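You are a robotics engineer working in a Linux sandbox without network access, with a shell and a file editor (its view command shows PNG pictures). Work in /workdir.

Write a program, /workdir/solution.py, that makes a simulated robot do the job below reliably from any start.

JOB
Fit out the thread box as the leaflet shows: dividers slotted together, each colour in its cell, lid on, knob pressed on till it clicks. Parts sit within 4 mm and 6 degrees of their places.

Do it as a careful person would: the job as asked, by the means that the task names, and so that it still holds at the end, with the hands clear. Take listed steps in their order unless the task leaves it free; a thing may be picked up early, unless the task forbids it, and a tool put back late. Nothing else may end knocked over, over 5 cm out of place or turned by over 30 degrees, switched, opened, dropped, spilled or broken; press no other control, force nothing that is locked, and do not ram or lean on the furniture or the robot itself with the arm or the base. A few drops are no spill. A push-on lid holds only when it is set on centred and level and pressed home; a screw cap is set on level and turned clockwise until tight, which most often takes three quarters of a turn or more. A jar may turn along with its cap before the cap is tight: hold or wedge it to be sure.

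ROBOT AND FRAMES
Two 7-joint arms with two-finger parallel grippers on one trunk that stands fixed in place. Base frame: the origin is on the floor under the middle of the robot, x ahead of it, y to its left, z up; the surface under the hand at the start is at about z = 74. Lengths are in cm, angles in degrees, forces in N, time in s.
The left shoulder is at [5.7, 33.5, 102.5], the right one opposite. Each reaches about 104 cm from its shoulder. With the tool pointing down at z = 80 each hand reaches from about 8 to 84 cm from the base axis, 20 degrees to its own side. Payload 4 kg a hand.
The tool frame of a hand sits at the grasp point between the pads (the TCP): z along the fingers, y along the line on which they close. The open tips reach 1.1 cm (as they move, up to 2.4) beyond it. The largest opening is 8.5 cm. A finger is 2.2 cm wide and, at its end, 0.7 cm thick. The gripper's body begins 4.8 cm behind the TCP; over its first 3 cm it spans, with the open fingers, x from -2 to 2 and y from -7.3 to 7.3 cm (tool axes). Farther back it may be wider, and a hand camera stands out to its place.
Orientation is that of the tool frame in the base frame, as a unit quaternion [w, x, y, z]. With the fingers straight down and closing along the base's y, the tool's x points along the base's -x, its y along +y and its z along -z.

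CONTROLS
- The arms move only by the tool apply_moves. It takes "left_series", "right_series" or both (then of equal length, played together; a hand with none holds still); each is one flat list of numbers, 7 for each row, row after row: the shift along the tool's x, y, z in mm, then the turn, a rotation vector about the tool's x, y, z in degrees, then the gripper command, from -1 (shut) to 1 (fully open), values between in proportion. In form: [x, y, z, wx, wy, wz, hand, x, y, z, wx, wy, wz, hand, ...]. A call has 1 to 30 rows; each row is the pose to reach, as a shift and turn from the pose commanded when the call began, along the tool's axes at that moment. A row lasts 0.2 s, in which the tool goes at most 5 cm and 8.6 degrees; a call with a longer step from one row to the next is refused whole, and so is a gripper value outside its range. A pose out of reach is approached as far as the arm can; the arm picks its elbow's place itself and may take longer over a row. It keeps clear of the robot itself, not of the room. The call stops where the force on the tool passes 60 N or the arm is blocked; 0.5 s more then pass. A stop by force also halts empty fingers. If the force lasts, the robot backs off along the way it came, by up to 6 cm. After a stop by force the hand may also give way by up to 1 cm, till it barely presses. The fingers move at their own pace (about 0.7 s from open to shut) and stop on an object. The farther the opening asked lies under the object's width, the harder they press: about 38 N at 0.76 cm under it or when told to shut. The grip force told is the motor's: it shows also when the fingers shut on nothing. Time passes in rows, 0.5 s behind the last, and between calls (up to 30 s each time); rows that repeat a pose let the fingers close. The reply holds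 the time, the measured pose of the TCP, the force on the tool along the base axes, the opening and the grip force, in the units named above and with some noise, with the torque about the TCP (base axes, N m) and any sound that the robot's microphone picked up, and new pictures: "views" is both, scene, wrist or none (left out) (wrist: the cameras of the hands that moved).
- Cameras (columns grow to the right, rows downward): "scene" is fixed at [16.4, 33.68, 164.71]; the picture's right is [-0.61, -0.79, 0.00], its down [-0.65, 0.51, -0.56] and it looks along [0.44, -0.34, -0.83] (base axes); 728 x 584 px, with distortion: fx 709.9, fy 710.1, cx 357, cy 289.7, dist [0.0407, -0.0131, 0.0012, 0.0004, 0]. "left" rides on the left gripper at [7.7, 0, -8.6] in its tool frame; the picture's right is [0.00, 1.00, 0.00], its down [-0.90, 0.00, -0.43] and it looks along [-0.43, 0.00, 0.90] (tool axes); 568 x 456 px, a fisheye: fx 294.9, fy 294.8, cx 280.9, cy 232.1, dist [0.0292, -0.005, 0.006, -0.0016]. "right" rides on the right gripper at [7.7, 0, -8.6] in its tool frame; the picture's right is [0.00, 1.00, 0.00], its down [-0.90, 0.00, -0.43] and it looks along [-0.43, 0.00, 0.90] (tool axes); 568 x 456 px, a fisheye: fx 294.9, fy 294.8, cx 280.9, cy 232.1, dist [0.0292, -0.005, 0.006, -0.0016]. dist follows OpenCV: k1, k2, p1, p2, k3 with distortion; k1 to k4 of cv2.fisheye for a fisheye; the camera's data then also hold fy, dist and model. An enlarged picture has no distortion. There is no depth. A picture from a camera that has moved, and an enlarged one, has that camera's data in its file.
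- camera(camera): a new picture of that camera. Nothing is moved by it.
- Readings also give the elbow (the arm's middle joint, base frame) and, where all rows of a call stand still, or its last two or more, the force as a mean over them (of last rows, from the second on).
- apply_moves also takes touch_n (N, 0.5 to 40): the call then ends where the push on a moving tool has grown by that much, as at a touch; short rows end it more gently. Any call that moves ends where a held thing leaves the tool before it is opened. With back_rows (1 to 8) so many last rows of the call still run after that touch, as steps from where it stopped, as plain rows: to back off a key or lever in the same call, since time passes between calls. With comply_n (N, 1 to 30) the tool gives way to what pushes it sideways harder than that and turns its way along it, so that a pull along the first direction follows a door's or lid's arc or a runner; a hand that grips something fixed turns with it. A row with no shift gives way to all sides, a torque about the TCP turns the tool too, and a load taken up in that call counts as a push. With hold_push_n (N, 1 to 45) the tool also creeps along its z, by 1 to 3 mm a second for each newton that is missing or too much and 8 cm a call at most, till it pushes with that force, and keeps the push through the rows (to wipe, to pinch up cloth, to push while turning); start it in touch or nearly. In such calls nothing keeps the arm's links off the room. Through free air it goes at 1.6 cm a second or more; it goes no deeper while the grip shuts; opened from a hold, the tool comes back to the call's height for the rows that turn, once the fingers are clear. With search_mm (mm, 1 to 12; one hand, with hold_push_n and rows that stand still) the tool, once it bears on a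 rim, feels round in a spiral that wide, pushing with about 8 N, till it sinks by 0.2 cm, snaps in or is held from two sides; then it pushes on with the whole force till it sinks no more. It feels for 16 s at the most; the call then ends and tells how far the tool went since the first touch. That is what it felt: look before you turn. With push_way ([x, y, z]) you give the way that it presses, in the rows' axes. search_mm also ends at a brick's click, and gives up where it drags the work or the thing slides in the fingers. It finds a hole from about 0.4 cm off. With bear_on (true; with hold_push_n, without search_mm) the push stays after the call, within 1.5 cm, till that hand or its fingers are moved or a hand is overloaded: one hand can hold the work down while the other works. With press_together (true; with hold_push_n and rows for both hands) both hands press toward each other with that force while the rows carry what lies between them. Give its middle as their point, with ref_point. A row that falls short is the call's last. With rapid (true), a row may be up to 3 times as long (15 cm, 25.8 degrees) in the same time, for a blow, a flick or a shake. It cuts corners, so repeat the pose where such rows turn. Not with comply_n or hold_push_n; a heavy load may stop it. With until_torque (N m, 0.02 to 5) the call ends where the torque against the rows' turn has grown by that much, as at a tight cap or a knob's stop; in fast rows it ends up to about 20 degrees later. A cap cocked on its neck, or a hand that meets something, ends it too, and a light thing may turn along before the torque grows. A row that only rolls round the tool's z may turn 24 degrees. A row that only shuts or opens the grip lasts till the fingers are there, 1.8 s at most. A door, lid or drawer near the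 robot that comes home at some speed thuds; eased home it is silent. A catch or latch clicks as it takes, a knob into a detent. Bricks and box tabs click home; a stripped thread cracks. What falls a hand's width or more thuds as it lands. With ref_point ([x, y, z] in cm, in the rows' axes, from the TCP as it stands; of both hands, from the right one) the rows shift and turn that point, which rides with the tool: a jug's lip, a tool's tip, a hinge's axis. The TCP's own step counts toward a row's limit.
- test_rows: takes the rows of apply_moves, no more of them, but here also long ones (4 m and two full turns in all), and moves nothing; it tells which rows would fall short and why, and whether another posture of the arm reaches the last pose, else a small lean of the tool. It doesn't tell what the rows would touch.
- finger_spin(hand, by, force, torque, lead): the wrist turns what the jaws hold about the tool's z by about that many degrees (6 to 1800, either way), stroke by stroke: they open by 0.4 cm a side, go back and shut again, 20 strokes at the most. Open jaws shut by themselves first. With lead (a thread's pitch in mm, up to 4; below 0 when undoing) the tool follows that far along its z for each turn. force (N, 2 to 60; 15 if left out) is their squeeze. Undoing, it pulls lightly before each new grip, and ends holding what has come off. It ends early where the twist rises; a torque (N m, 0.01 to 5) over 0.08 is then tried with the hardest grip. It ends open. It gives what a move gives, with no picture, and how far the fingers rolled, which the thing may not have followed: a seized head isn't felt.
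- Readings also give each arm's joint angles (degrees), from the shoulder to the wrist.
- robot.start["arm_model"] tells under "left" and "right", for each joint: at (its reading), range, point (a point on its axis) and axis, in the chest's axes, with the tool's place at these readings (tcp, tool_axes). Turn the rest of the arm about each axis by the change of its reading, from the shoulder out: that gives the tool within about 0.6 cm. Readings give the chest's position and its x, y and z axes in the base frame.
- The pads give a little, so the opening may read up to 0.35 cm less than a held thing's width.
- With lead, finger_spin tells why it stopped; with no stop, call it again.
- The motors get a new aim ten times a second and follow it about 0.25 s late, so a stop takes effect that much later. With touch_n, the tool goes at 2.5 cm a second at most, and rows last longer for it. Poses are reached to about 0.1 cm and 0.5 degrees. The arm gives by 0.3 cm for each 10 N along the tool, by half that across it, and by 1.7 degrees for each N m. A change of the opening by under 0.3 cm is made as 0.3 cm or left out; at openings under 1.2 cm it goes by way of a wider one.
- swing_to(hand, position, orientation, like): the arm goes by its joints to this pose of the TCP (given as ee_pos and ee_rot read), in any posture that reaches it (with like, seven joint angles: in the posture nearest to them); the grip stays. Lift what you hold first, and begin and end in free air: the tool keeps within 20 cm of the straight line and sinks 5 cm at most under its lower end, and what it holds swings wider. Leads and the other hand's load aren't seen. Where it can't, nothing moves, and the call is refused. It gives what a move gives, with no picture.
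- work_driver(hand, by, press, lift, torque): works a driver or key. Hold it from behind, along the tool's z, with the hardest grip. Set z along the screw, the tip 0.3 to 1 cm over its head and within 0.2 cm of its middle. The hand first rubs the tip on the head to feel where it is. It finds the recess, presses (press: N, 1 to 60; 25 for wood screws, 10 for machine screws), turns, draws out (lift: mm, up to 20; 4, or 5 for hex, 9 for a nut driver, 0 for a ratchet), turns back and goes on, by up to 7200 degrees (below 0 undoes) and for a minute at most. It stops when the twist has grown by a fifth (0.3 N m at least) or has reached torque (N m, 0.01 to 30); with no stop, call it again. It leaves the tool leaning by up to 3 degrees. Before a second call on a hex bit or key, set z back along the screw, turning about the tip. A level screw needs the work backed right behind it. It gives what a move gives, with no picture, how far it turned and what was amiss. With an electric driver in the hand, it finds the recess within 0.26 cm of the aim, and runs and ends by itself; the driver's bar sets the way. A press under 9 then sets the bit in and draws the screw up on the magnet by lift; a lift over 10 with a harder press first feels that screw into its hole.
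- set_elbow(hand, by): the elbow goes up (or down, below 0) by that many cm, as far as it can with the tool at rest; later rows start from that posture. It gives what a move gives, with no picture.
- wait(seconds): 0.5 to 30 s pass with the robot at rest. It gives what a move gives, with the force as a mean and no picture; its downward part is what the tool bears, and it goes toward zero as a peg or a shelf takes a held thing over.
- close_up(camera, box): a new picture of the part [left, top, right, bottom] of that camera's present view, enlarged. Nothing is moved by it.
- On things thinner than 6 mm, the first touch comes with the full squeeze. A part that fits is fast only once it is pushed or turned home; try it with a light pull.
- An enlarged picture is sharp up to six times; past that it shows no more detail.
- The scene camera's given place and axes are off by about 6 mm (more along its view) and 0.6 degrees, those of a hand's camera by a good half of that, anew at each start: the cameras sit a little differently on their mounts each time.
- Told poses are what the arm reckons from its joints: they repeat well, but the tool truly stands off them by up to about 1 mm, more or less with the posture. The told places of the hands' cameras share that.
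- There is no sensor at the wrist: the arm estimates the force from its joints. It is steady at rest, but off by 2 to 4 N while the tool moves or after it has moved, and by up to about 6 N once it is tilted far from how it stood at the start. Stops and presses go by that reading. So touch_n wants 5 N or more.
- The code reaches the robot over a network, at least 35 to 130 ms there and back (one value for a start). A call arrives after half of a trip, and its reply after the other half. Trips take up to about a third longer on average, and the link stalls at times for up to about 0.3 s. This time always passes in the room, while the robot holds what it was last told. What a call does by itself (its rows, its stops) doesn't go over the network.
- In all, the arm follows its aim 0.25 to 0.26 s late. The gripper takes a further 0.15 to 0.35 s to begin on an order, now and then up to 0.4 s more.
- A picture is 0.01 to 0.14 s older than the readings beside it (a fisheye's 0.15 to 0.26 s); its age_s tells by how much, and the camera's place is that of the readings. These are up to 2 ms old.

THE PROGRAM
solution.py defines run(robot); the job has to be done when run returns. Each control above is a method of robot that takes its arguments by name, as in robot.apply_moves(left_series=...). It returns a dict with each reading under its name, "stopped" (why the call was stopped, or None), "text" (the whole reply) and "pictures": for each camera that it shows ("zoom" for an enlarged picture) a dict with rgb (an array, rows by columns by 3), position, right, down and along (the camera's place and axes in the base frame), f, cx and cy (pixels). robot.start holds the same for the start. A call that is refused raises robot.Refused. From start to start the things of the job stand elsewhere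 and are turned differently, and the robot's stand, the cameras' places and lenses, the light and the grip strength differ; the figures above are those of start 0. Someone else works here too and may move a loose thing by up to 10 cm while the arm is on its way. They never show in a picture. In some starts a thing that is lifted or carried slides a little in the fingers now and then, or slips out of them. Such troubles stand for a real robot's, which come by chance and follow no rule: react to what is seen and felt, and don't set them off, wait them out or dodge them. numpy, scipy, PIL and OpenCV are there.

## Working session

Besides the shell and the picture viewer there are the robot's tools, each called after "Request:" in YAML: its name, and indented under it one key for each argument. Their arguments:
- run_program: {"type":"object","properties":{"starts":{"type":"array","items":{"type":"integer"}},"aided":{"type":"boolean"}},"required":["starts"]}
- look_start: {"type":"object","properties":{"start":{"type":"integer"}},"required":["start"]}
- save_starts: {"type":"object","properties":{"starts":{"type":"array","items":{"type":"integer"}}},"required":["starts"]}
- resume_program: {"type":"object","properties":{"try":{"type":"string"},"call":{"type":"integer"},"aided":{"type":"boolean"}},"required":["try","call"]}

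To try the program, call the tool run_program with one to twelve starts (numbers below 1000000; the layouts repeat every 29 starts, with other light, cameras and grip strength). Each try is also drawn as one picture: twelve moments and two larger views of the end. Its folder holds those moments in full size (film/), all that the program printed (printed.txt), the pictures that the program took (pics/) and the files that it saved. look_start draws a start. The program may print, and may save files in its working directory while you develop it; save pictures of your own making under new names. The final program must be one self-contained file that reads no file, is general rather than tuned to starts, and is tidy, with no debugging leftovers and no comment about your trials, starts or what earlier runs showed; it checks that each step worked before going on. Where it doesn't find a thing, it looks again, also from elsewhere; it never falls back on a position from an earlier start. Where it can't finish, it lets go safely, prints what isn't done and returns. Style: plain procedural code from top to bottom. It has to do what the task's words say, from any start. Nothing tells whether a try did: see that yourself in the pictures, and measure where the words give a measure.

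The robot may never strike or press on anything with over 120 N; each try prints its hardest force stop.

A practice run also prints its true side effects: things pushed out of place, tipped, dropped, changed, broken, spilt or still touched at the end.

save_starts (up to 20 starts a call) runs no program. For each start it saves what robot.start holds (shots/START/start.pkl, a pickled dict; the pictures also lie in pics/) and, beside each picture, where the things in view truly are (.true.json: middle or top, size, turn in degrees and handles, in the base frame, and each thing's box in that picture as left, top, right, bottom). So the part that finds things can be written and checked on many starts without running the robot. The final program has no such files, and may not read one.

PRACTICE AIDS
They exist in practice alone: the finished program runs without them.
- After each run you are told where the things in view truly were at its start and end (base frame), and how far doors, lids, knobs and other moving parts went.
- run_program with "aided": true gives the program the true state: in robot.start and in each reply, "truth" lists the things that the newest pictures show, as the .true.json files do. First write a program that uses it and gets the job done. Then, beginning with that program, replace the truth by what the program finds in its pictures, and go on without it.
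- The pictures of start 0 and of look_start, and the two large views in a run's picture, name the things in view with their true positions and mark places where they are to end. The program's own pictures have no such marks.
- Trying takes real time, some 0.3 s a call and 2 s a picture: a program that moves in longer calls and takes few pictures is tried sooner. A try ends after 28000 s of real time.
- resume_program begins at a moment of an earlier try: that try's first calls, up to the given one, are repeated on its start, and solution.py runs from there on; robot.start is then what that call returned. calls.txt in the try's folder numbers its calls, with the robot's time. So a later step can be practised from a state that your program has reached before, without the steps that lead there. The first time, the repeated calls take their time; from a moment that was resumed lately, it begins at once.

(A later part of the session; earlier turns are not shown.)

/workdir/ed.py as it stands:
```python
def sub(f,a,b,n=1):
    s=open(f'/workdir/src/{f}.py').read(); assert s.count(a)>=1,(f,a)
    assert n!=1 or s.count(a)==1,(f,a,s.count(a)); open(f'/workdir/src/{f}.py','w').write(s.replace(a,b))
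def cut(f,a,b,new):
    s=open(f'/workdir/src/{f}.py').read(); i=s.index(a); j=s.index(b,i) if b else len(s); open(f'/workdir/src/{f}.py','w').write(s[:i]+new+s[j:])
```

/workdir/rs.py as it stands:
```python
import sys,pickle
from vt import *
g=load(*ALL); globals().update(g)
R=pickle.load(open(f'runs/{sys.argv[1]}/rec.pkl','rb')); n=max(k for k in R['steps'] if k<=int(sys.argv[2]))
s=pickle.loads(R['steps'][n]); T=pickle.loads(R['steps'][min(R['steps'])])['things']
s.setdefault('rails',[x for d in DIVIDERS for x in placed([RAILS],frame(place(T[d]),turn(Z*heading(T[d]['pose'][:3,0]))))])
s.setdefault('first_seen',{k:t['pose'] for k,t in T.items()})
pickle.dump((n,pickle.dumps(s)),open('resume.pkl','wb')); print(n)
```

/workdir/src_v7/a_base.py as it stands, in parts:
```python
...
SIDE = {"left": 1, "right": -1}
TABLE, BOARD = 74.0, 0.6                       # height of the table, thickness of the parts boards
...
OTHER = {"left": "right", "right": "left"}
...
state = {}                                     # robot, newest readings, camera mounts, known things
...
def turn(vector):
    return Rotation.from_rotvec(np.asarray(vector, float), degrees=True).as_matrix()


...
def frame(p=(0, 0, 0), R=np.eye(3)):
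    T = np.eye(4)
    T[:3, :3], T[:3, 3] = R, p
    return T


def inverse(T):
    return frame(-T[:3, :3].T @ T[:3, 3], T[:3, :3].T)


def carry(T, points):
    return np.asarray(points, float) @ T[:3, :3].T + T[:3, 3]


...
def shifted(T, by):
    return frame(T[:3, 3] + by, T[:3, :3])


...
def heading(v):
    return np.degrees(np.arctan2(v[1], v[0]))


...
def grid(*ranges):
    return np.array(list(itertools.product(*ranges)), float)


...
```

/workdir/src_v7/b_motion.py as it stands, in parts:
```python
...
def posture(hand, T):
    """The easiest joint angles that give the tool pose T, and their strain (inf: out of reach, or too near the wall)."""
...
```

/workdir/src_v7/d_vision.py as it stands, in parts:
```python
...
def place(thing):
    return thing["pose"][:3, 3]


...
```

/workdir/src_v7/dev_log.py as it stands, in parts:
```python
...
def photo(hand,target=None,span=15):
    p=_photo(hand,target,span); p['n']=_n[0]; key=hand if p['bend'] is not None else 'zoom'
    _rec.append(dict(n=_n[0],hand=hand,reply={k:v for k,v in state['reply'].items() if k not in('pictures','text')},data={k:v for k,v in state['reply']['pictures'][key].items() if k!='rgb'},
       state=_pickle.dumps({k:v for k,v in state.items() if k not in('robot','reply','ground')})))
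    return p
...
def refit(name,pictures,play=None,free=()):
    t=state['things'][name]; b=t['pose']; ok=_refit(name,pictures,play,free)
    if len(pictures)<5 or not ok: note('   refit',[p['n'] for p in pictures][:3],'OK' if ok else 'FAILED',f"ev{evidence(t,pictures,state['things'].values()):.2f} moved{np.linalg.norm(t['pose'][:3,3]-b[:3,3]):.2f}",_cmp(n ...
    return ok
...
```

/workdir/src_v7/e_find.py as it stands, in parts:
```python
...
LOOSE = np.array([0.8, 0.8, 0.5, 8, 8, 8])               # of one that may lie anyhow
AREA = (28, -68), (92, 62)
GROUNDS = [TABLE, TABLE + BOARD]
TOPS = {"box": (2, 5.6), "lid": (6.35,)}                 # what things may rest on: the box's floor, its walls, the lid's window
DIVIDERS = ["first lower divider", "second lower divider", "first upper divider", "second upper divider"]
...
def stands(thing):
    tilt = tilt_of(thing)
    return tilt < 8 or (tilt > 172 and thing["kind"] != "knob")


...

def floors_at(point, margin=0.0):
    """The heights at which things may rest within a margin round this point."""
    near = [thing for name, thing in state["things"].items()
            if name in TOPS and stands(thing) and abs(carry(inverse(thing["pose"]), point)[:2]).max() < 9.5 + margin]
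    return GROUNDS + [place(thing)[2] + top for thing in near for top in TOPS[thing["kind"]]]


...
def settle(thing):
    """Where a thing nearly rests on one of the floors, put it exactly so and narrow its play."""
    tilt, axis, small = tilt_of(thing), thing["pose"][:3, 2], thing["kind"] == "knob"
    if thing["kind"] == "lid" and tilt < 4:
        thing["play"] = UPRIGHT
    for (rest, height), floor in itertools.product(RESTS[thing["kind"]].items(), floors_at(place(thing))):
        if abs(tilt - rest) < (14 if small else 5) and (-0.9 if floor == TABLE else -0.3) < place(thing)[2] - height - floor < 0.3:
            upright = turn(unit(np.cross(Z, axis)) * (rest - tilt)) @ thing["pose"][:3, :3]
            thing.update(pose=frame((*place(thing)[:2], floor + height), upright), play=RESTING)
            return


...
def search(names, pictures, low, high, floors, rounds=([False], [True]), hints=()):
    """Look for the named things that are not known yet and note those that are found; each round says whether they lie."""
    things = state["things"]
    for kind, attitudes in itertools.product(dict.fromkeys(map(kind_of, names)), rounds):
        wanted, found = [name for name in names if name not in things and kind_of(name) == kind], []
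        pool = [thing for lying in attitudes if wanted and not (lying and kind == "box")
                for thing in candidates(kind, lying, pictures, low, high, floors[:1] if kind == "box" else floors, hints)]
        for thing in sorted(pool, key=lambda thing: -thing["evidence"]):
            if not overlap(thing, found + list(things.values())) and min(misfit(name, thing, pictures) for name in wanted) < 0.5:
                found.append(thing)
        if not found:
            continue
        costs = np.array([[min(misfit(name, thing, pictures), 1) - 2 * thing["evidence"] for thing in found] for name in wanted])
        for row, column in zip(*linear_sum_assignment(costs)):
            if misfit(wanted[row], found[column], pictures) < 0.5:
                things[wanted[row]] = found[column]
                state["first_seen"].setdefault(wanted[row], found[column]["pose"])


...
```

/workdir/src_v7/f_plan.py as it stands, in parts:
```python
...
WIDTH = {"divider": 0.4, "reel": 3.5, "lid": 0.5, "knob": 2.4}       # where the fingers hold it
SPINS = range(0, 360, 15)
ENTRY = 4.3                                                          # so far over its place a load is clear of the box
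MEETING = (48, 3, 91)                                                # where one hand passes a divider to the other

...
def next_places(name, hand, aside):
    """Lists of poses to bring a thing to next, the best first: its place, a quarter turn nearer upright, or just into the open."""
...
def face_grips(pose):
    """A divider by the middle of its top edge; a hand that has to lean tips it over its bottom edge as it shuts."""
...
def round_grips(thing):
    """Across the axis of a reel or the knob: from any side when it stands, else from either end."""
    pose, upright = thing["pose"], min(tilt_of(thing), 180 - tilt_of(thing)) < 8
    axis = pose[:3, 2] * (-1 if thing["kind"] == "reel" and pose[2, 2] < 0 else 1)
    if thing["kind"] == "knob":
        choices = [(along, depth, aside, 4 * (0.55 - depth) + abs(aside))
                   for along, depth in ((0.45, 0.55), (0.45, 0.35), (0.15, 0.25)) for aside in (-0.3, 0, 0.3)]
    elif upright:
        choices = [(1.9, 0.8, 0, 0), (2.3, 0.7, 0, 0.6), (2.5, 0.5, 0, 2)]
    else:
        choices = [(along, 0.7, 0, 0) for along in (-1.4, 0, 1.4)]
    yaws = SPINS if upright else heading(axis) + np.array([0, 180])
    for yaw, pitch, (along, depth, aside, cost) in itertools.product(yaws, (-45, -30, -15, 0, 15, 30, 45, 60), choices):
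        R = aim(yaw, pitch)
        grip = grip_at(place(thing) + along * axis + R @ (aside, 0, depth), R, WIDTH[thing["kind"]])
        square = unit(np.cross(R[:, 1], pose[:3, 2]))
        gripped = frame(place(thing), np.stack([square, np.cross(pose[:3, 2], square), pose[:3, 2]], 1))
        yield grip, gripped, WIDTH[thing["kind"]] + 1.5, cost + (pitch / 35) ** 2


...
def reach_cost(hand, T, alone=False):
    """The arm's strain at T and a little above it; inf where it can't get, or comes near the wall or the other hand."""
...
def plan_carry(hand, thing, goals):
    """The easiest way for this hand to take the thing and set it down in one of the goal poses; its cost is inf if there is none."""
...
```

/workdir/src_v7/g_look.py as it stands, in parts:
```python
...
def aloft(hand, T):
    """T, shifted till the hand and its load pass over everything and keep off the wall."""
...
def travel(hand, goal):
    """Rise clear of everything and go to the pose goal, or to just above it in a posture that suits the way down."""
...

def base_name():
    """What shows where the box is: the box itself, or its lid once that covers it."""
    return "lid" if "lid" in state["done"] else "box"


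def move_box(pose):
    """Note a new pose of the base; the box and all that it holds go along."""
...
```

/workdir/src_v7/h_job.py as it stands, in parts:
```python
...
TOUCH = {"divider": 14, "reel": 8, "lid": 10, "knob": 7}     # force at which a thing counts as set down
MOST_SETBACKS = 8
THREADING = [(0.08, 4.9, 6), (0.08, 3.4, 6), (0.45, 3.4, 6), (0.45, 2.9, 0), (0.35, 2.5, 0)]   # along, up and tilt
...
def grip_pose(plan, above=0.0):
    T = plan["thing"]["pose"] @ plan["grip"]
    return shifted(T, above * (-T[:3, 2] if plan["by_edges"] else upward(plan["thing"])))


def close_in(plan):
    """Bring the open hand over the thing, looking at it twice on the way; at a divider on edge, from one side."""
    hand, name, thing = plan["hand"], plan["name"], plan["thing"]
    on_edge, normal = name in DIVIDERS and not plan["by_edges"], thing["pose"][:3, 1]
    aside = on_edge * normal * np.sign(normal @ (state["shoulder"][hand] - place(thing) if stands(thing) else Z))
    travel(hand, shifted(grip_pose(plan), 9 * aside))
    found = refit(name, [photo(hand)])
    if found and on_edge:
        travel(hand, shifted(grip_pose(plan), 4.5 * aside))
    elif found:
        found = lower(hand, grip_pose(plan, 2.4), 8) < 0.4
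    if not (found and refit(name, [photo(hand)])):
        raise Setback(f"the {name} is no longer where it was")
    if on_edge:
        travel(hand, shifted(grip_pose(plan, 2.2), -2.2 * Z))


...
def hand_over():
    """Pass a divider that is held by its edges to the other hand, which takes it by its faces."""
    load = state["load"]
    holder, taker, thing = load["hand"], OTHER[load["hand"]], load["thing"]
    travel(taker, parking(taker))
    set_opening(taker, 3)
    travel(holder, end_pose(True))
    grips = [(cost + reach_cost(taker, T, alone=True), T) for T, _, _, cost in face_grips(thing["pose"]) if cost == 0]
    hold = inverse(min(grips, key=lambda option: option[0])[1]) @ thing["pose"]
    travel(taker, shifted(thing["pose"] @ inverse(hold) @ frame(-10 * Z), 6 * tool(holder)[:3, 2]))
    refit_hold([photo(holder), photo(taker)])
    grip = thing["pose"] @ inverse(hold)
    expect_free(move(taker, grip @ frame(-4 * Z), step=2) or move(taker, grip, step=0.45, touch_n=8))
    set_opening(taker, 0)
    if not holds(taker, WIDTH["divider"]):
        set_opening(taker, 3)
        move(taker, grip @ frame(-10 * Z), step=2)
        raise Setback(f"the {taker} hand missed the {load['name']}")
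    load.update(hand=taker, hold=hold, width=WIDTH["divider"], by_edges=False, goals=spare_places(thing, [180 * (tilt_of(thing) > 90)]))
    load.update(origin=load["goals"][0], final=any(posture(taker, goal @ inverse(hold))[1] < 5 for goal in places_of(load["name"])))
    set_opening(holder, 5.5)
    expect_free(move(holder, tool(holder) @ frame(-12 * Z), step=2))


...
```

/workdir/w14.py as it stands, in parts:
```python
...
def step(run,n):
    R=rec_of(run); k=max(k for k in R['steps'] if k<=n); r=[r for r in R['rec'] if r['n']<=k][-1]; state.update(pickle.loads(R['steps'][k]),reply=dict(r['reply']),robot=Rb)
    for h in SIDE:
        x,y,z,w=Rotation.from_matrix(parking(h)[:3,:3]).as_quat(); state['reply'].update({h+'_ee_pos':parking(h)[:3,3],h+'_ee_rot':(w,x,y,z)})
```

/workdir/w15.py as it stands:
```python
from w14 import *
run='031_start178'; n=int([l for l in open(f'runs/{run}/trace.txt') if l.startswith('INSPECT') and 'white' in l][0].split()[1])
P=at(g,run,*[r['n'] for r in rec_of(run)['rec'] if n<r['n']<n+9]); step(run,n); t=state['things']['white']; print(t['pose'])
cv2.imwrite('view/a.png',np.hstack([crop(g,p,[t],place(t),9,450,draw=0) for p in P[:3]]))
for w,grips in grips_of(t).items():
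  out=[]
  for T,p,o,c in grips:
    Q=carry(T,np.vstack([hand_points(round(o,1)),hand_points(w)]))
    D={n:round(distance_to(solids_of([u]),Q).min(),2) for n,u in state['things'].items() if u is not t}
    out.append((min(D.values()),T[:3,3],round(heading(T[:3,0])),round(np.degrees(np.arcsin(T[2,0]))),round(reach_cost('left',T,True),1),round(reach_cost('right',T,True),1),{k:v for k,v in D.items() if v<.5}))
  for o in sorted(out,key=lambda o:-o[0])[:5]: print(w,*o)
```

```bash
cd /workdir && export OMP_NUM_THREADS=1 && cat > w17.py <<'E'
from w14 import *
step('031_start189',125)
for holder in SIDE:
  taker=OTHER[holder]
  for M in [(48,3,91),(52,3,91),(55,3,91),(55,0,93)]:
    for yaw,lean in grid((-20,0,20),(45,60)):
        P=frame(M, turn(Z * yaw) @ turn(X * lean * SIDE[holder]))
        out=[]
        for T,_,_,c in face_grips(P):
            if c==0:
                Ts=[T,T@frame(-10*Z)]
                out.append((round(heading(T[:3,0])),[round(posture(taker,t)[1],1) for t in Ts],round(reach_cost(taker,T,True),1), None if posture(taker,T)[0] is None else posture(taker,T)[0].round()))
        print(holder,M,yaw,lean,*[f"{o}" for o in out])
E
python3 w17.py | sed 's/np.float64//g; s/array//g' | cut -c1-220; grep -h 'travel<hand_over' runs/0[23]*/trace.txt | grep -v ' g3.0\| g8' | awk '{print $4,$6,$7,$8,$9}' | sort | uniq | head -40
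```

```text
left (48, 3, 91) -20.0 45.0 (-20, [(0.3), (0.0)], (0.3), ([ 15.,  26., -11., 119., -86.,  26.,  35.])) (160, [(1.4), (2.0)], (2.2), ([  23.,   26.,    0.,  119.,  -88.,   31., -145.]))
left (48, 3, 91) -20.0 60.0 (-20, [(2.3), inf], (2.3), ([  23.,   34.,    9.,  128., -114.,   55.,   68.])) (160, [(2.3), inf], (2.3), ([  23.,   34.,    9.,  128., -114.,   55., -112.]))
left (48, 3, 91) 0.0 45.0 (0, [(0.0), (0.0)], (0.0), ([ 11.,  33.,  -9., 105., -60.,  45.,  28.])) (180, [(1.1), (1.4)], (1.6), ([  29.,   34.,   18.,  105.,  -72.,   57., -145.]))
left (48, 3, 91) 0.0 60.0 (0, [(0.1), (0.0)], (0.1), ([ -1.,  40., -15., 110., -77.,  50.,  53.])) (180, [(0.2), (0.3)], (0.4), ([  -1.,   40.,  -15.,  110.,  -77.,   50., -127.]))
left (48, 3, 91) 20.0 45.0 (20, [(0.0), (0.0)], (0.0), ([ 11.,  41.,  -7.,  88., -46.,  63.,  29.])) (-160, [(1.0), (1.2)], (1.3), ([  29.,   42.,   22.,   88.,  -62.,   76., -141.]))
left (48, 3, 91) 20.0 60.0 (20, [(0.0), (0.0)], (0.0), ([  6.,  48.,  -7.,  89., -59.,  71.,  44.])) (-160, [(0.4), (0.5)], (0.6), ([  14.,   48.,    7.,   89.,  -66.,   78., -132.]))
left (52, 3, 91) -20.0 45.0 (-20, [(0.1), (0.0)], (0.1), ([ 14.,  30., -10., 112., -78.,  28.,  27.])) (160, [(1.6), (2.2)], (1.7), ([  21.,   29.,   -0.,  112.,  -81.,   33., -151.]))
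left (52, 3, 91) -20.0 60.0 (-20, [(1.7), (0.6)], (1.7), ([  14.,   36.,   -0.,  121., -109.,   49.,   64.])) (160, [(1.7), (0.7)], (1.7), ([  14.,   36.,   -0.,  121., -109.,   49., -116.]))
left (52, 3, 91) 0.0 45.0 (0, [(0.0), (0.0)], (0.0), ([ 10.,  36.,  -8.,  97., -56.,  48.,  24.])) (180, [(1.4), (1.6)], (1.8), ([  31.,   38.,   24.,   97.,  -72.,   63., -147.]))
left (52, 3, 91) 0.0 60.0 (0, [(0.0), (0.0)], (0.0), ([ -0.,  43., -15., 103., -72.,  52.,  47.])) (180, [(0.3), (0.4)], (0.6), ([   4.,   43.,   -7.,  103.,  -76.,   56., -132.]))
left (52, 3, 91) 20.0 45.0 (20, [(0.0), (0.0)], (0.0), ([ 11.,  45.,  -7.,  79., -44.,  67.,  26.])) (-160, [(1.2), (1.5)], (1.5), ([  26.,   46.,   20.,   79.,  -61.,   79., -145.]))
left (52, 3, 91) 20.0 60.0 (20, [(0.0), (0.0)], (0.0), ([  6.,  52.,  -6.,  80., -57.,  75.,  39.])) (-160, [(0.6), (0.8)], (0.8), ([  16.,   52.,   13.,   80.,  -68.,   84., -136.]))
left (55, 3, 91) -20.0 45.0 (-20, [(0.0), (0.0)], (0.0), ([ 13.,  32.,  -9., 106., -72.,  30.,  22.])) (160, [(1.9), (2.3)], (1.9), ([  26.,   32.,    9.,  106.,  -80.,   39., -154.]))
left (55, 3, 91) -20.0 60.0 (-20, [(1.3), (0.4)], (1.3), ([   2.,   39.,  -16.,  115., -104.,   39.,   63.])) (160, [(1.3), (0.5)], (1.3), ([   2.,   39.,  -16.,  115., -104.,   39., -117.]))
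left (55, 3, 91) 0.0 45.0 (0, [(0.0), (0.0)], (0.0), ([ 10.,  39.,  -8.,  91., -54.,  50.,  21.])) (180, [(1.6), (1.8)], (2.1), ([  28.,   41.,   23.,   91.,  -70.,   64., -150.]))
left (55, 3, 91) 0.0 60.0 (0, [(0.0), (0.0)], (0.0), ([  4.,  45.,  -7.,  96., -73.,  58.,  44.])) (180, [(0.5), (0.6)], (0.8), ([   9.,   45.,   -0.,   96.,  -76.,   62., -135.]))
left (55, 3, 91) 20.0 45.0 (20, [(0.0), (0.0)], (0.0), ([ 11.,  49.,  -7.,  71., -43.,  71.,  23.])) (-160, [(1.4), (1.7)], (1.7), ([  27.,   51.,   26.,   71.,  -64.,   84., -147.]))
left (55, 3, 91) 20.0 60.0 (20, [(0.0), (0.0)], (0.0), ([  6.,  55.,  -6.,  72., -55.,  78.,  36.])) (-160, [(0.8), (1.0)], (1.0), ([  15.,   55.,   12.,   72.,  -67.,   86., -140.]))
left (55, 0, 93) -20.0 45.0 (-20, [(0.0), (0.0)], (0.0), ([  8.,  29., -10., 107., -67.,  33.,  19.])) (160, [(2.0), (2.4)], (2.0), ([  29.,   30.,   19.,  107.,  -78.,   46., -155.]))
left (55, 0, 93) -20.0 60.0 (-20, [(0.8), (0.1)], (0.8), ([ -9.,  37., -25., 116., -96.,  36.,  59.])) (160, [(0.8), (0.5)], (0.8), ([ -14.,   39.,  -33.,  116.,  -95.,   31., -121.]))
left (55, 0, 93) 0.0 45.0 (0, [(0.0), (0.0)], (0.0), ([  6.,  37.,  -8.,  92., -51.,  54.,  20.])) (180, [(1.6), (1.8)], (2.0), ([  30.,   40.,   31.,   92.,  -71.,   71., -149.]))
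left (55, 0, 93) 0.0 60.0 (0, [(0.0), (0.0)], (0.0), ([  1.,  43.,  -7.,  96., -69.,  61.,  42.])) (180, [(0.5), (0.7)], (0.8), ([   5.,   43.,    0.,   96.,  -73.,   65., -136.]))
left (55, 0, 93) 20.0 45.0 (20, [(0.0), (0.0)], (0.0), ([  8.,  46.,  -7.,  72., -42.,  74.,  24.])) (-160, [(1.4), (1.7)], (1.7), ([  24.,   49.,   26.,   72.,  -62.,   87., -146.]))
left (55, 0, 93) 20.0 60.0 (20, [(0.0), (0.0)], (0.0), ([  3.,  53.,  -6.,  73., -54.,  80.,  35.])) (-160, [(0.8), (1.1)], (1.1), ([  12.,   53.,   12.,   73.,  -65.,   89., -140.]))
right (48, 3, 91) -20.0 45.0 (-20, [(0.0), (0.0)], (0.0), ([  5.,  40.,  -8.,  90., -44.,  66.,  33.])) (160, [(0.7), (0.9)], (0.9), ([  23.,   41.,   22.,   90.,  -59.,   79., -136.]))
right (48, 3, 91) -20.0 60.0 (-20, [(0.0), (0.0)], (0.0), ([ -1.,  48.,  -7.,  90., -54.,  75.,  46.])) (160, [(0.3), (0.4)], (0.4), ([   8.,   48.,    7.,   90.,  -61.,   82., -129.]))
right (48, 3, 91) 0.0 45.0 (0, [(0.0), (0.0)], (0.0), ([  3.,  32.,  -9., 107., -57.,  49.,  32.])) (180, [(0.8), (1.1)], (1.2), ([  27.,   34.,   27.,  107.,  -71.,   65., -138.]))
right (48, 3, 91) 0.0 60.0 (0, [(0.0), (0.0)], (0.0), ([ -3.,  39.,  -8., 111., -73.,  59.,  55.])) (180, [(0.1), (0.2)], (0.3), ([  -3.,   39.,   -8.,  111.,  -73.,   59., -125.]))
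right (48, 3, 91) 20.0 45.0 (20, [(0.1), (0.0)], (0.1), ([ -3.,  26., -22., 122., -78.,  27.,  35.])) (-160, [(1.0), (1.5)], (1.7), ([  14.,   25.,   -0.,  122.,  -83.,   36., -142.]))
right (48, 3, 91) 20.0 60.0 (20, [(1.5), (0.4)], (1.5), ([   6.,   33.,   -0.,  130., -105.,   54.,   70.])) (-160, [(1.5), (0.4)], (1.5), ([   6.,   33.,   -0.,  130., -105.,   54., -110.]))
right (52, 3, 91) -20.0 45.0 (-20, [(0.0), (0.0)], (0.0), ([  5.,  44.,  -7.,  81., -42.,  70.,  30.])) (160, [(0.9), (1.2)], (1.2), ([  20.,   45.,   21.,   81.,  -58.,   82., -140.]))
right (52, 3, 91) -20.0 60.0 (-20, [(0.0), (0.0)], (0.0), ([ -0.,  51.,  -6.,  81., -53.,  78.,  42.])) (160, [(0.4), (0.7)], (0.6), ([  10.,   52.,   13.,   81.,  -64.,   88., -132.]))
right (52, 3, 91) 0.0 45.0 (0, [(0.0), (0.0)], (0.0), ([  3.,  36.,  -8.,  99., -54.,  52.,  28.])) (180, [(1.0), (1.3)], (1.4), ([  24.,   37.,   24.,   99.,  -69.,   67., -142.]))
right (52, 3, 91) 0.0 60.0 (0, [(0.0), (0.0)], (0.0), ([ -3.,  42.,  -7., 103., -70.,  61.,  49.])) (180, [(0.2), (0.4)], (0.5), ([   2.,   42.,    0.,  103.,  -73.,   65., -129.]))
right (52, 3, 91) 20.0 45.0 (20, [(0.0), (0.0)], (0.0), ([ -2.,  29., -20., 114., -70.,  29.,  28.])) (-160, [(1.2), (1.7)], (1.9), ([  20.,   28.,   10.,  114.,  -80.,   42., -146.]))
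right (52, 3, 91) 20.0 60.0 (20, [(1.0), (0.2)], (1.0), ([  -7.,   36.,  -17.,  122., -100.,   43.,   67.])) (-160, [(1.0), (0.3)], (1.0), ([  -7.,   36.,  -17.,  122., -100.,   43., -113.]))
right (55, 3, 91) -20.0 45.0 (-20, [(0.0), (0.0)], (0.0), ([  5.,  48.,  -7.,  74., -41.,  74.,  28.])) (160, [(1.1), (1.4)], (1.4), ([  18.,   49.,   20.,   74.,  -58.,   84., -143.]))
right (55, 3, 91) -20.0 60.0 (-20, [(0.0), (0.0)], (0.0), ([  0.,  55.,  -6.,  73., -52.,  81.,  38.])) (160, [(0.6), (0.9)], (0.8), ([   9.,   55.,   12.,   73.,  -64.,   90., -136.]))
right (55, 3, 91) 0.0 45.0 (0, [(0.0), (0.0)], (0.0), ([  3.,  38.,  -8.,  93., -52.,  54.,  25.])) (180, [(1.2), (1.5)], (1.6), ([  22.,   40.,   23.,   93.,  -68.,   68., -145.]))
right (55, 3, 91) 0.0 60.0 (0, [(0.0), (0.0)], (0.0), ([ -3.,  45.,  -7.,  97., -68.,  62.,  45.])) (180, [(0.4), (0.5)], (0.6), ([   2.,   45.,   -0.,   97.,  -71.,   66., -133.]))
right (55, 3, 91) 20.0 45.0 (20, [(0.0), (0.0)], (0.0), ([  5.,  31.,  -9., 109., -70.,  35.,  26.])) (-160, [(1.4), (1.9)], (2.0), ([  18.,   31.,    9.,  109.,  -77.,   43., -150.]))
right (55, 3, 91) 20.0 60.0 (20, [(0.7), (0.1)], (0.7), ([-12.,  39., -24., 117., -94.,  38.,  62.])) (-160, [(0.7), (0.3)], (0.7), ([ -17.,   41.,  -31.,  117.,  -93.,   34., -118.]))
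right (55, 0, 93) -20.0 45.0 (-20, [(0.0), (0.0)], (0.0), ([  8.,  47.,  -7.,  71., -42.,  74.,  24.])) (160, [(1.4), (1.7)], (1.7), ([  24.,   49.,   26.,   71.,  -62.,   87., -146.]))
right (55, 0, 93) -20.0 60.0 (-20, [(0.0), (0.0)], (0.0), ([  3.,  53.,  -6.,  72., -54.,  81.,  35.])) (160, [(0.8), (1.1)], (1.1), ([  12.,   54.,   12.,   72.,  -65.,   89., -140.]))
right (55, 0, 93) 0.0 45.0 (0, [(0.0), (0.0)], (0.0), ([  6.,  37.,  -8.,  91., -51.,  54.,  20.])) (180, [(1.6), (1.9)], (2.1), ([  30.,   40.,   31.,   91.,  -71.,   71., -149.]))
right (55, 0, 93) 0.0 60.0 (0, [(0.0), (0.0)], (0.0), ([  1.,  43.,  -7.,  96., -69.,  61.,  42.])) (180, [(0.5), (0.7)], (0.8), ([   5.,   43.,   -0.,   96.,  -73.,   65., -137.]))
right (55, 0, 93) 20.0 45.0 (20, [(0.0), (0.0)], (0.0), ([  8.,  30., -10., 106., -66.,  34.,  18.])) (-160, [(2.0), (1.8)], (2.0), ([  29.,   30.,   19.,  106.,  -78.,   46., -155.]))
right (55, 0, 93) 20.0 60.0 (20, [(0.8), (0.1)], (0.8), ([ -9.,  37., -25., 115., -95.,  36.,  58.])) (-160, [(0.8), (0.5)], (0.8), ([ -14.,   39.,  -32.,  115.,  -94.,   31., -121.]))
l p[40.66, 1.52, 92.78] y20p0r30
l p[42.85, 4.26, 92.59] y1p-0r45
l p[42.94, 2.32, 92.39] y20p-8r38
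l p[43.32, 5.95, 92.27] y-20p0r38
l p[43.39, 5.84, 92.58] y-20p-0r38
l p[43.4, 5.77, 91.97] y-20p0r51
l p[43.79, 6.0, 91.98] y-20p-6r52
l p[52.77, 5.4, 92.72] y-160p0r-23
l p[52.94, 5.02, 92.33] y-160p-0r-9
l p[53.0, 2.16, 92.8] y-20p8r30
l p[53.98, 5.23, 92.14] y-160p0r-2
l p[57.79, 11.64, 90.32] y-90p6r-0
l p[59.3, 9.25, 90.32] y-94p1r-0
l p[59.41, 9.51, 90.35] y-80p16r-5
r p[42.15, -9.39, 96.23] y-20p-0r-45
r p[43.52, -8.82, 95.06] y-20p0r-45
r p[52.08, -8.23, 91.29] y20p0r-60
r p[52.5, -9.52, 91.88] y19p-0r-60
r p[52.71, -10.09, 92.11] y20p-0r-60
```

```bash
cd /workdir && export OMP_NUM_THREADS=1 && cat > e32.py <<'E'
from ed import *
# A
sub('h_job','''    aside = on_edge * normal * np.sign(normal @ (state["shoulder"][hand] - place(thing) if stands(thing) else Z))
    travel(hand, shifted(grip_pose(plan), 9 * aside))
    found = refit(name, [photo(hand)])
    if found and on_edge:
        travel(hand, shifted(grip_pose(plan), 4.5 * aside))
''','''    side = on_edge * normal * np.sign(normal @ (state["shoulder"][hand] - place(thing) if stands(thing) else Z))
    aside = min((9 * side, -9 * side), key=lambda way: posture(hand, aloft(hand, shifted(grip_pose(plan), way)))[0] is None)
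    travel(hand, shifted(grip_pose(plan), aside))
    found = refit(name, [photo(hand)])
    if found and on_edge:
        travel(hand, shifted(grip_pose(plan), aside / 2))
''')
# B
sub('f_plan','MEETING = (48, 3, 91) ','MEETING = (52, 3, 91) ')
sub('h_job','''    grips = [(cost + reach_cost(taker, T, alone=True), T) for T, _, _, cost in face_grips(thing["pose"]) if cost == 0]
    hold = inverse(min(grips, key=lambda option: option[0])[1]) @ thing["pose"]
''','''    square_grips = [T for T, _, _, cost in face_grips(thing["pose"]) if cost == 0]
    hold = inverse(max(square_grips, key=lambda T: T[0, 0])) @ thing["pose"]      # with the camera ahead
''')
# C
sub('e_find','''(-0.9 if floor == TABLE else -0.3)''','''(-0.9 if floor == TABLE or small else -0.3)''')
sub('e_find','''TOPS = {"box": (2, 5.6), "lid": (6.35,)}                 # what things may rest on: the box's floor, its walls, the lid's window''',
'''TOPS = {"box": (2, 5.6, 7.8), "lid": (6.35,)}            # what things may rest on: the box's floor, walls and reels; the lid's window''')
sub('e_find','''    near = [thing for name, thing in state["things"].items()
            if name in TOPS and stands(thing) and abs(carry(inverse(thing["pose"]), point)[:2]).max() < 9.5 + margin]
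''','''    near = [thing for name, thing in state["things"].items()
            if name in (base_name(), "lid") and stands(thing) and abs(carry(inverse(thing["pose"]), point)[:2]).max() < 9.5 + margin]
''')
sub('g_look','''def base_name():
    """What shows where the box is: the box itself, or its lid once that covers it."""
    return "lid" if "lid" in state["done"] else "box"


''','')
sub('e_find','''def floors_at(''','''def base_name():
    """What shows where the box is: the box itself, or its lid once that covers it."""
    return "lid" if "lid" in state["done"] else "box"


def floors_at(''')
# E
sub('e_find','''    things = state["things"]
    for kind, attitudes in itertools.product(''','''    things = state["things"]
    if "ground" in state:
        low, high = np.maximum(low, (AREA[0][0], state["wall"] + 1)), np.minimum(high, (FARTHEST, AREA[1][1]))
    for kind, attitudes in itertools.product(''')
sub('e_find','''AREA = (28, -68), (92, 62)
''','''AREA = (28, -68), (92, 62)
FARTHEST = 86                                            # no hand gets at things beyond this x
''')
E
python3 e32.py && grep -n "posture(hand, T):" -A14 src/b_motion.py | head -20; python3 w15.py
```

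```text
49:def posture(hand, T):
50-    """The easiest joint angles that give the tool pose T, and their strain (inf: out of reach, or too near the wall)."""
51-    wrist = wrist_of(T)
52-    if not 31 < np.linalg.norm(wrist - state["shoulder"][hand]) < UPPER_ARM + FOREARM - 0.9 or wrist[1] < state["wall"] + 9.5:
53-        return None, np.inf
54-    q, elbows = postures(hand, T)
55-    room = elbows[:, 1] - state["wall"]
56-    strain = ((SWIVELS - 5) / 45) ** 2 + (np.maximum(abs(q) - [90, 90, 90, 120, 70, 95, 115], 0) ** 2).sum(1) / 900
57-    strain += (np.maximum(45 - q[:, 3], 0) / 20) ** 2 + np.clip((30 - q[:, 5]) / 15, 0, 2) ** 2 + (np.maximum(20 - room, 0) / 8) ** 2
58-    strain[(abs(q) > [150, 110, 150, 138, 150, 110, 158]).any(1) | (room < 11.5) | (abs(SWIVELS) > 35)] = np.inf
59-    return q[strain.argmin()], strain.min()
60-
61-
62-def arm_at(hand, q):
63-    """The tool's pose at these joint angles, and a point on each joint's axis with its direction."""
[[ 0.11 -0.98  0.17 62.27]
 [ 0.6   0.2   0.78  5.49]
 [-0.8   0.02  0.6  80.47]
 [ 0.    0.    0.    1.  ]]
3.5 0.06 [62.75  7.69 82.45] 78 -45 1.3 inf {'green': np.float64(0.47), 'blue': np.float64(0.44), 'second upper divider': np.float64(0.44), 'pink': np.float64(0.06)}
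3.5 0.06 [62.68  7.37 82.7 ] 78 -30 0.0 inf {'pink': np.float64(0.06)}
3.5 0.06 [62.68  7.37 82.7 ] -102 30 0.0 inf {'pink': np.float64(0.06)}
3.5 0.06 [62.75  7.69 82.45] -102 45 0.0 inf {'green': np.float64(0.47), 'blue': np.float64(0.44), 'second upper divider': np.float64(0.44), 'pink': np.float64(0.06)}
3.5 -0.08 [62.51  6.58 82.91] 78 0 0.0 0.4 {'pink': np.float64(-0.08)}
```

```bash
cd /workdir && export OMP_NUM_THREADS=1 && cat > e33.py <<'E'
from ed import *
sub('h_job','''key=lambda way: posture(hand, aloft(hand, shifted(grip_pose(plan), way)))[0] is None)''','''key=lambda way: posture(hand, aloft(hand, shifted(grip_pose(plan), way)))[1] > 8)''')
sub('f_plan','''        choices = [(along, 0.7, 0, 0) for along in (-1.4, 0, 1.4)]
    yaws = SPINS if upright else heading(axis) + np.array([0, 180])
    for yaw, pitch, (along, depth, aside, cost) in itertools.product(yaws, (-45, -30, -15, 0, 15, 30, 45, 60), choices):
''','''        choices = [(along, 0.7, 0, 0) for along in (-1.4, 0, 1.4)] + [(along, 0.3, 0, 3) for along in (-2.2, 2.2)]
    yaws = SPINS if upright else heading(axis) + np.array([0, 180])
    for yaw, pitch, (along, depth, aside, cost) in itertools.product(yaws, (-45, -30, -15, 0, 15, 30, 45, 60), choices):
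''')
sub('f_plan','''        yield grip, gripped, WIDTH[thing["kind"]] + 1.5, cost + (pitch / 35) ** 2
''','''        for clearance, risk in ((1.5, 0), (0.7, 8)):
            yield grip, gripped, WIDTH[thing["kind"]] + clearance, cost + risk + (pitch / 35) ** 2
''')
E
python3 e33.py && python3 w15.py && cat >> w15.py <<'E'
import time
for h in SIDE:
  for goals in next_places('white',h,False):
    t0=time.time(); p=plan_carry(h,t,goals); print(h,p['cost'],p.get('opening'),time.time()-t0)
E
python3 w15.py | tail -4
```

```text
[[ 0.11 -0.98  0.17 62.27]
 [ 0.6   0.2   0.78  5.49]
 [-0.8   0.02  0.6  80.47]
 [ 0.    0.    0.    1.  ]]
3.5 0.75 [62.75  7.71 83.73] 78 -15 0.0 inf {}
3.5 0.75 [62.75  7.71 83.73] -102 15 0.0 inf {}
3.5 0.71 [62.64  7.21 83.8 ] 78 0 0.0 0.7 {}
3.5 0.71 [62.64  7.21 83.8 ] -102 0 0.0 1.3 {}
3.5 0.59 [62.85  8.18 83.53] 78 -30 0.0 inf {}
left 5.043020000682707 5.0 1.0914053916931152
left 5.421342274235871 5.0 1.166649341583252
right 6.056806292255808 5.0 0.5480637550354004
right 5.407560993032172 5.0 0.6293551921844482
```

```bash
cd /workdir && export OMP_NUM_THREADS=1 && sed -i 's/^MOST_SETBACKS = 8/MOST_SETBACKS = 14/' src/h_job.py && ./mk.sh && echo 'dict()' > inject.txt && grep -n "INJECT\|SETBACK\|STEP" runs/031_start179/trace.txt | grep -A4 -B2 "INJECT black" | head; grep -n "INJECT\|SETBACK\|STEP" runs/031_start186/trace.txt | head -30; python3 rs.py 031_start178 876
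```

```text
1911 solution.py
626:STEP at 589
637:STEP at 598
638:INJECT black
641:SETBACK the black slipped out of the fingers
674:STEP at 639
675:SETBACK the black is not to be seen
709:STEP at 680
34:STEP at 28
40:STEP at 32
53:STEP at 43
54:INJECT first lower divider
57:SETBACK the first lower divider slipped out of the fingers
87:STEP at 88
106:STEP at 108
121:STEP at 121
122:STEP at 121
137:STEP at 134
138:INJECT second lower divider
141:SETBACK the second lower divider slipped out of the fingers
168:STEP at 177
188:SETBACK the second lower divider slipped out of the fingers
215:STEP at 236
242:SETBACK the left arm can't get where it should
264:STEP at 294
295:SETBACK the left arm can't get where it should
315:STEP at 354
333:SETBACK the left arm can't get where it should
355:STEP at 403
381:SETBACK the left arm can't get where it should
401:STEP at 458
416:SETBACK the left arm can't get where it should
439:STEP at 505
456:SETBACK the left arm can't get where it should
476:STEP at 551
491:SETBACK the left arm can't get where it should
511:STEP at 595
527:SETBACK the left arm can't get where it should
876
```

Request:
run_program:
  starts: [207,208,215,220,227,229,231]
  aided: true

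```text
start 207: the program ran to its end; ended at 1511 s after 768 calls; force stops 0; side effects: none; picture: runs/032_start207/film.png
truly, at the start (base frame, cm): thread box middle [64.1, 10.6, 76.8], turned -10.0 degrees; slotted divider middle [64.9, 38.2, 76.4], turned -90.0 degrees; slotted divider middle [68.7, 38.2, 76.4], turned -90.0 degrees; slotted divider middle [72.5, 38.2, 76.4], turned -90.0 degrees; slotted divider middle [76.3, 38.2, 76.4], turned -90.0 degrees; red reel middle [42.5, 40.9, 75.7], turned -91.0 degrees; orange reel middle [58.3, 48.2, 77.5], turned -90.0 degrees; yellow reel middle [52.8, 41.8, 77.5], turned 179.0 degrees; green reel middle [51.3, -14.8, 77.5], turned -90.0 degrees; blue reel middle [48.3, 28.0, 77.5], turned 83.0 degrees; purple reel middle [51.3, -7.8, 77.5], turned -90.0 degrees; pink reel middle [59.0, 39.4, 77.5], turned 77.0 degrees; white reel middle [50.8, 34.9, 77.5], turned -90.0 degrees; black reel middle [54.8, 27.5, 77.5], turned -40.0 degrees; window lid middle [65.8, -13.2, 78.2], turned 8.0 degrees; lid knob middle [56.5, -26.2, 75.7], turned 19.0 degrees
truly, at the end (base frame, cm): thread box middle [63.4, 9.9, 76.8], turned -10.0 degrees; slotted divider middle [63.9, 12.5, 77.8], turned -10.0 degrees; slotted divider middle [62.9, 7.2, 77.8], turned -10.0 degrees; slotted divider middle [66.1, 9.5, 77.8], turned -100.0 degrees; slotted divider middle [60.7, 10.3, 77.8], turned -100.0 degrees; red reel middle [59.0, 16.2, 78.9], turned 71.0 degrees; orange reel middle [64.2, 15.2, 78.9], turned -84.0 degrees; yellow reel middle [69.7, 14.4, 78.9], turned -175.0 degrees; green reel middle [58.1, 10.8, 78.9], turned -85.0 degrees; blue reel middle [63.3, 9.9, 78.9], turned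 88.0 degrees; purple reel middle [68.8, 8.9, 78.9], turned -70.0 degrees; pink reel middle [57.2, 5.5, 78.9], turned 82.0 degrees; white reel middle [62.4, 4.6, 78.9], turned -85.0 degrees; black reel middle [67.8, 3.7, 78.9], turned -35.0 degrees; window lid middle [63.4, 9.9, 79.6], turned -10.0 degrees; lid knob middle [56.5, -26.2, 75.7], turned 19.0 degrees
Setback: the lid slipped out of the fingers.
Setback: the box is not to be seen.
Setback: the box is not to be seen.
Setback: the box is not to be seen.
Setback: the box is not to be seen.
Setback: the box is not to be seen.
Setback: the box is not to be seen.
Setback: the box is not to be seen.
Setback: the box is not to be seen.
Setback: the box is not to be seen.
Setback: the box is not to be seen.
Setback: the box is not to be seen.
Setback: the box is not to be seen.
Setback: the box is not to be seen.
Setback: the box is not to be seen.
Not done: lid, knob.

start 208: the program ran to its end; ended at 849 s after 425 calls; force stops 0; side effects: none; picture: runs/032_start208/film.png
truly, at the start (base frame, cm): thread box middle [64.2, -1.6, 76.8], turned -92.0 degrees; slotted divider middle [64.9, 28.2, 76.4], turned -90.0 degrees; slotted divider middle [68.7, 28.2, 76.4], turned -90.0 degrees; slotted divider middle [72.5, 28.2, 76.4], turned -90.0 degrees; slotted divider middle [76.3, 28.2, 76.4], turned -90.0 degrees; red reel middle [51.6, 31.3, 77.5], turned 86.0 degrees; orange reel middle [56.6, 38.6, 77.5], turned 66.0 degrees; yellow reel middle [42.9, 38.6, 75.7], turned 85.0 degrees; green reel middle [51.2, -47.0, 75.7], turned -1.0 degrees; blue reel middle [53.4, 15.9, 77.5], turned -140.0 degrees; purple reel middle [54.8, -28.3, 77.5], turned 98.0 degrees; pink reel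 middle [54.2, 25.3, 77.5], turned -159.0 degrees; white reel middle [47.8, 23.6, 77.5], turned -13.0 degrees; black reel middle [58.3, 31.6, 77.5], turned -90.0 degrees; window lid middle [72.3, -33.4, 78.2], turned 79.0 degrees; lid knob middle [50.0, -26.9, 75.7], turned -117.0 degrees
truly, at the end (base frame, cm): 
The thread box is fitted out.

start 215: the program ran to its end; ended at 755 s after 394 calls; force stops 0; side effects: none; picture: runs/032_start215/film.png
truly, at the start (base frame, cm): thread box middle [64.7, -7.5, 76.8], turned -91.0 degrees; slotted divider middle [69.9, 23.2, 76.4], turned -90.0 degrees; slotted divider middle [73.7, 23.2, 76.4], turned -90.0 degrees; slotted divider middle [77.5, 23.2, 76.4], turned -90.0 degrees; slotted divider middle [81.3, 23.2, 76.4], turned -90.0 degrees; red reel middle [54.4, 27.8, 77.5], turned -8.0 degrees; orange reel middle [63.3, 33.2, 77.5], turned -90.0 degrees; yellow reel middle [55.0, 33.9, 77.5], turned 138.0 degrees; green reel middle [59.7, -34.6, 77.5], turned 175.0 degrees; blue reel middle [64.9, 17.9, 77.5], turned -112.0 degrees; purple reel middle [54.3, -23.7, 77.5], turned 164.0 degrees; pink reel middle [64.2, 6.0, 76.9], turned 20.0 degrees; white reel middle [52.9, 12.3, 77.5], turned 75.0 degrees; black reel middle [55.3, 21.6, 77.5], turned 106.0 degrees; window lid middle [73.1, -34.2, 78.2], turned -91.0 degrees; lid knob middle [48.9, -49.6, 75.1], turned 161.0 degrees
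truly, at the end (base frame, cm): thread box middle [64.1, -6.7, 76.8], turned -92.0 degrees; slotted divider middle [66.8, -6.9, 77.8], turned -92.0 degrees; slotted divider middle [61.4, -6.7, 77.8], turned -91.0 degrees; slotted divider middle [64.1, -9.5, 77.8], turned -2.0 degrees; slotted divider middle [64.2, -4.1, 77.8], turned -2.0 degrees; red reel middle [69.7, -1.4, 78.9], turned -10.0 degrees; orange reel middle [69.5, -6.8, 78.9], turned -91.0 degrees; yellow reel middle [69.3, -12.2, 78.9], turned 136.0 degrees; green reel middle [64.2, -1.3, 78.9], turned 173.0 degrees; blue reel middle [64.1, -6.6, 78.9], turned -114.0 degrees; purple reel middle [63.9, -12.2, 78.9], turned 162.0 degrees; pink reel middle [58.9, -1.1, 78.9], turned 49.0 degrees; white reel middle [58.7, -6.5, 78.9], turned 73.0 degrees; black reel middle [58.6, -11.9, 78.9], turned 119.0 degrees; window lid middle [64.2, -6.6, 79.6], turned -91.0 degrees; lid knob middle [64.2, -6.6, 83.6], turned 160.0 degrees
The thread box is fitted out.

start 220: the program ran to its end; ended at 860 s after 421 calls; force stops 0; side effects: none; picture: runs/032_start220/film.png
truly, at the start (base frame, cm): thread box middle [68.2, 7.9, 76.8], turned -176.0 degrees; slotted divider middle [73.9, 35.8, 76.4], turned -92.0 degrees; slotted divider middle [77.7, 35.6, 76.4], turned -92.0 degrees; slotted divider middle [81.5, 35.5, 76.4], turned -92.0 degrees; slotted divider middle [85.3, 35.4, 76.4], turned -92.0 degrees; red reel middle [57.0, 39.3, 77.5], turned -57.0 degrees; orange reel middle [67.6, 46.0, 77.5], turned -92.0 degrees; yellow reel middle [61.1, 48.1, 77.5], turned 93.0 degrees; green reel middle [61.4, -25.0, 77.5], turned 173.0 degrees; blue reel middle [64.2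, 32.2, 77.5], turned -109.0 degrees; purple reel middle [65.6, -17.9, 77.5], turned -76.0 degrees; pink reel middle [60.7, 25.5, 77.5], turned -74.0 degrees; white reel middle [58.0, 33.1, 77.5], turned -122.0 degrees; black reel middle [67.4, 39.4, 77.5], turned -92.0 degrees; window lid middle [80.9, -23.1, 78.2], turned -16.0 degrees; lid knob middle [55.9, -31.7, 75.1], turned -33.0 degrees
truly, at the end (base frame, cm): thread box middle [67.6, 7.9, 76.8], turned -175.0 degrees; slotted divider middle [67.8, 5.2, 77.8], turned -175.0 degrees; slotted divider middle [67.4, 10.6, 77.8], turned -175.0 degrees; slotted divider middle [64.9, 7.7, 77.8], turned -86.0 degrees; slotted divider middle [70.2, 8.2, 77.8], turned -86.0 degrees; red reel middle [73.4, 3.0, 78.9], turned -52.0 degrees; orange reel middle [68.0, 2.4, 78.9], turned -87.0 degrees; yellow reel middle [62.7, 2.0, 78.9], turned 97.0 degrees; green reel middle [72.9, 8.3, 78.9], turned 171.0 degrees; blue reel middle [67.6, 7.9, 78.9], turned -105.0 degrees; purple reel middle [62.2, 7.5, 78.9], turned -71.0 degrees; pink reel middle [72.5, 13.7, 78.9], turned -68.0 degrees; white reel middle [67.0, 13.2, 78.9], turned -119.0 degrees; black reel middle [61.7, 12.9, 78.9], turned -87.0 degrees; window lid middle [67.5, 8.1, 79.6], turned 5.0 degrees; lid knob middle [67.5, 8.1, 83.6], turned -30.0 degrees
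Setback: the green slipped out of the fingers.
The thread box is fitted out.

start 227: the program ran to its end; ended at 805 s after 403 calls; force stops 0; side effects: none; picture: runs/032_start227/film.png
truly, at the start (base frame, cm): thread box middle [63.9, -1.4, 76.8], turned -85.0 degrees; slotted divider middle [64.9, 28.2, 76.4], turned -90.0 degrees; slotted divider middle [68.7, 28.2, 76.4], turned -90.0 degrees; slotted divider middle [72.5, 28.2, 76.4], turned -90.0 degrees; slotted divider middle [76.3, 28.2, 76.4], turned -90.0 degrees; red reel middle [50.8, 31.5, 77.5], turned -90.0 degrees; orange reel middle [52.2, 38.3, 77.5], turned 177.0 degrees; yellow reel middle [42.5, 38.0, 75.7], turned -93.0 degrees; green reel middle [49.5, -31.8, 77.5], turned -48.0 degrees; blue reel middle [47.9, 22.5, 77.5], turned -165.0 degrees; purple reel middle [50.9, -17.6, 77.5], turned 61.0 degrees; pink reel middle [54.3, 23.0, 77.5], turned -139.0 degrees; white reel middle [48.2, 12.5, 76.9], turned -118.0 degrees; black reel middle [58.3, 31.6, 77.5], turned -90.0 degrees; window lid middle [66.4, -35.6, 78.2], turned 89.0 degrees; lid knob middle [47.7, -42.1, 75.7], turned -25.0 degrees
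truly, at the end (base frame, cm): 
The thread box is fitted out.

start 229: the program ran to its end; ended at 989 s after 477 calls; force stops 0; side effects: none; picture: runs/032_start229/film.png
truly, at the start (base frame, cm): thread box middle [63.7, 4.9, 76.8], turned -1.0 degrees; slotted divider middle [64.9, 33.2, 76.4], turned -90.0 degrees; slotted divider middle [68.7, 33.2, 76.4], turned -90.0 degrees; slotted divider middle [72.5, 33.2, 76.4], turned -90.0 degrees; slotted divider middle [76.3, 33.2, 76.4], turned -90.0 degrees; red reel middle [43.2, 32.7, 75.7], turned 89.0 degrees; orange reel middle [58.3, 43.2, 77.5], turned -90.0 degrees; yellow reel middle [49.6, 38.7, 77.5], turned -6.0 degrees; green reel middle [49.8, -15.3, 77.5], turned 165.0 degrees; blue reel middle [58.3, 23.2, 77.5], turned -90.0 degrees; purple reel middle [50.8, -35.0, 77.5], turned 16.0 degrees; pink reel middle [56.4, 30.3, 77.5], turned -23.0 degrees; white reel middle [48.0, 25.8, 77.5], turned 89.0 degrees; black reel middle [58.3, 36.6, 77.5], turned -90.0 degrees; window lid middle [71.6, -30.5, 78.2], turned 102.0 degrees; lid knob middle [55.4, -26.0, 75.7], turned -133.0 degrees
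truly, at the end (base frame, cm): 
Setback: the orange is no longer where it was.
The thread box is fitted out.

start 231: the program ran to its end; ended at 1043 s after 476 calls; force stops 0; side effects: none; picture: runs/032_start231/film.png
truly, at the start (base frame, cm): thread box middle [70.0, -5.7, 76.8], turned -89.0 degrees; slotted divider middle [69.9, 28.2, 76.4], turned -90.0 degrees; slotted divider middle [73.7, 28.2, 76.4], turned -90.0 degrees; slotted divider middle [77.5, 28.2, 76.4], turned -90.0 degrees; slotted divider middle [81.3, 28.2, 76.4], turned -90.0 degrees; red reel middle [56.5, 17.7, 77.5], turned 162.0 degrees; orange reel middle [63.3, 38.2, 77.5], turned -90.0 degrees; yellow reel middle [55.8, 38.2, 77.5], turned -90.0 degrees; green reel middle [55.6, -28.3, 77.5], turned -91.0 degrees; blue reel middle [62.5, 19.3, 77.5], turned -132.0 degrees; purple reel middle [60.2, -20.2, 77.5], turned -136.0 degrees; pink reel middle [58.1, 8.5, 76.9], turned -26.0 degrees; white reel middle [64.9, 27.3, 77.5], turned 144.0 degrees; black reel middle [58.7, 32.6, 77.5], turned 50.0 degrees; window lid middle [74.1, -40.9, 78.2], turned -146.0 degrees; lid knob middle [58.7, -39.5, 75.7], turned 124.0 degrees
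truly, at the end (base frame, cm): 
Setback: the first lower divider slipped out of the fingers.
Setback: the red is no longer where it was.
The thread box is fitted out.
```

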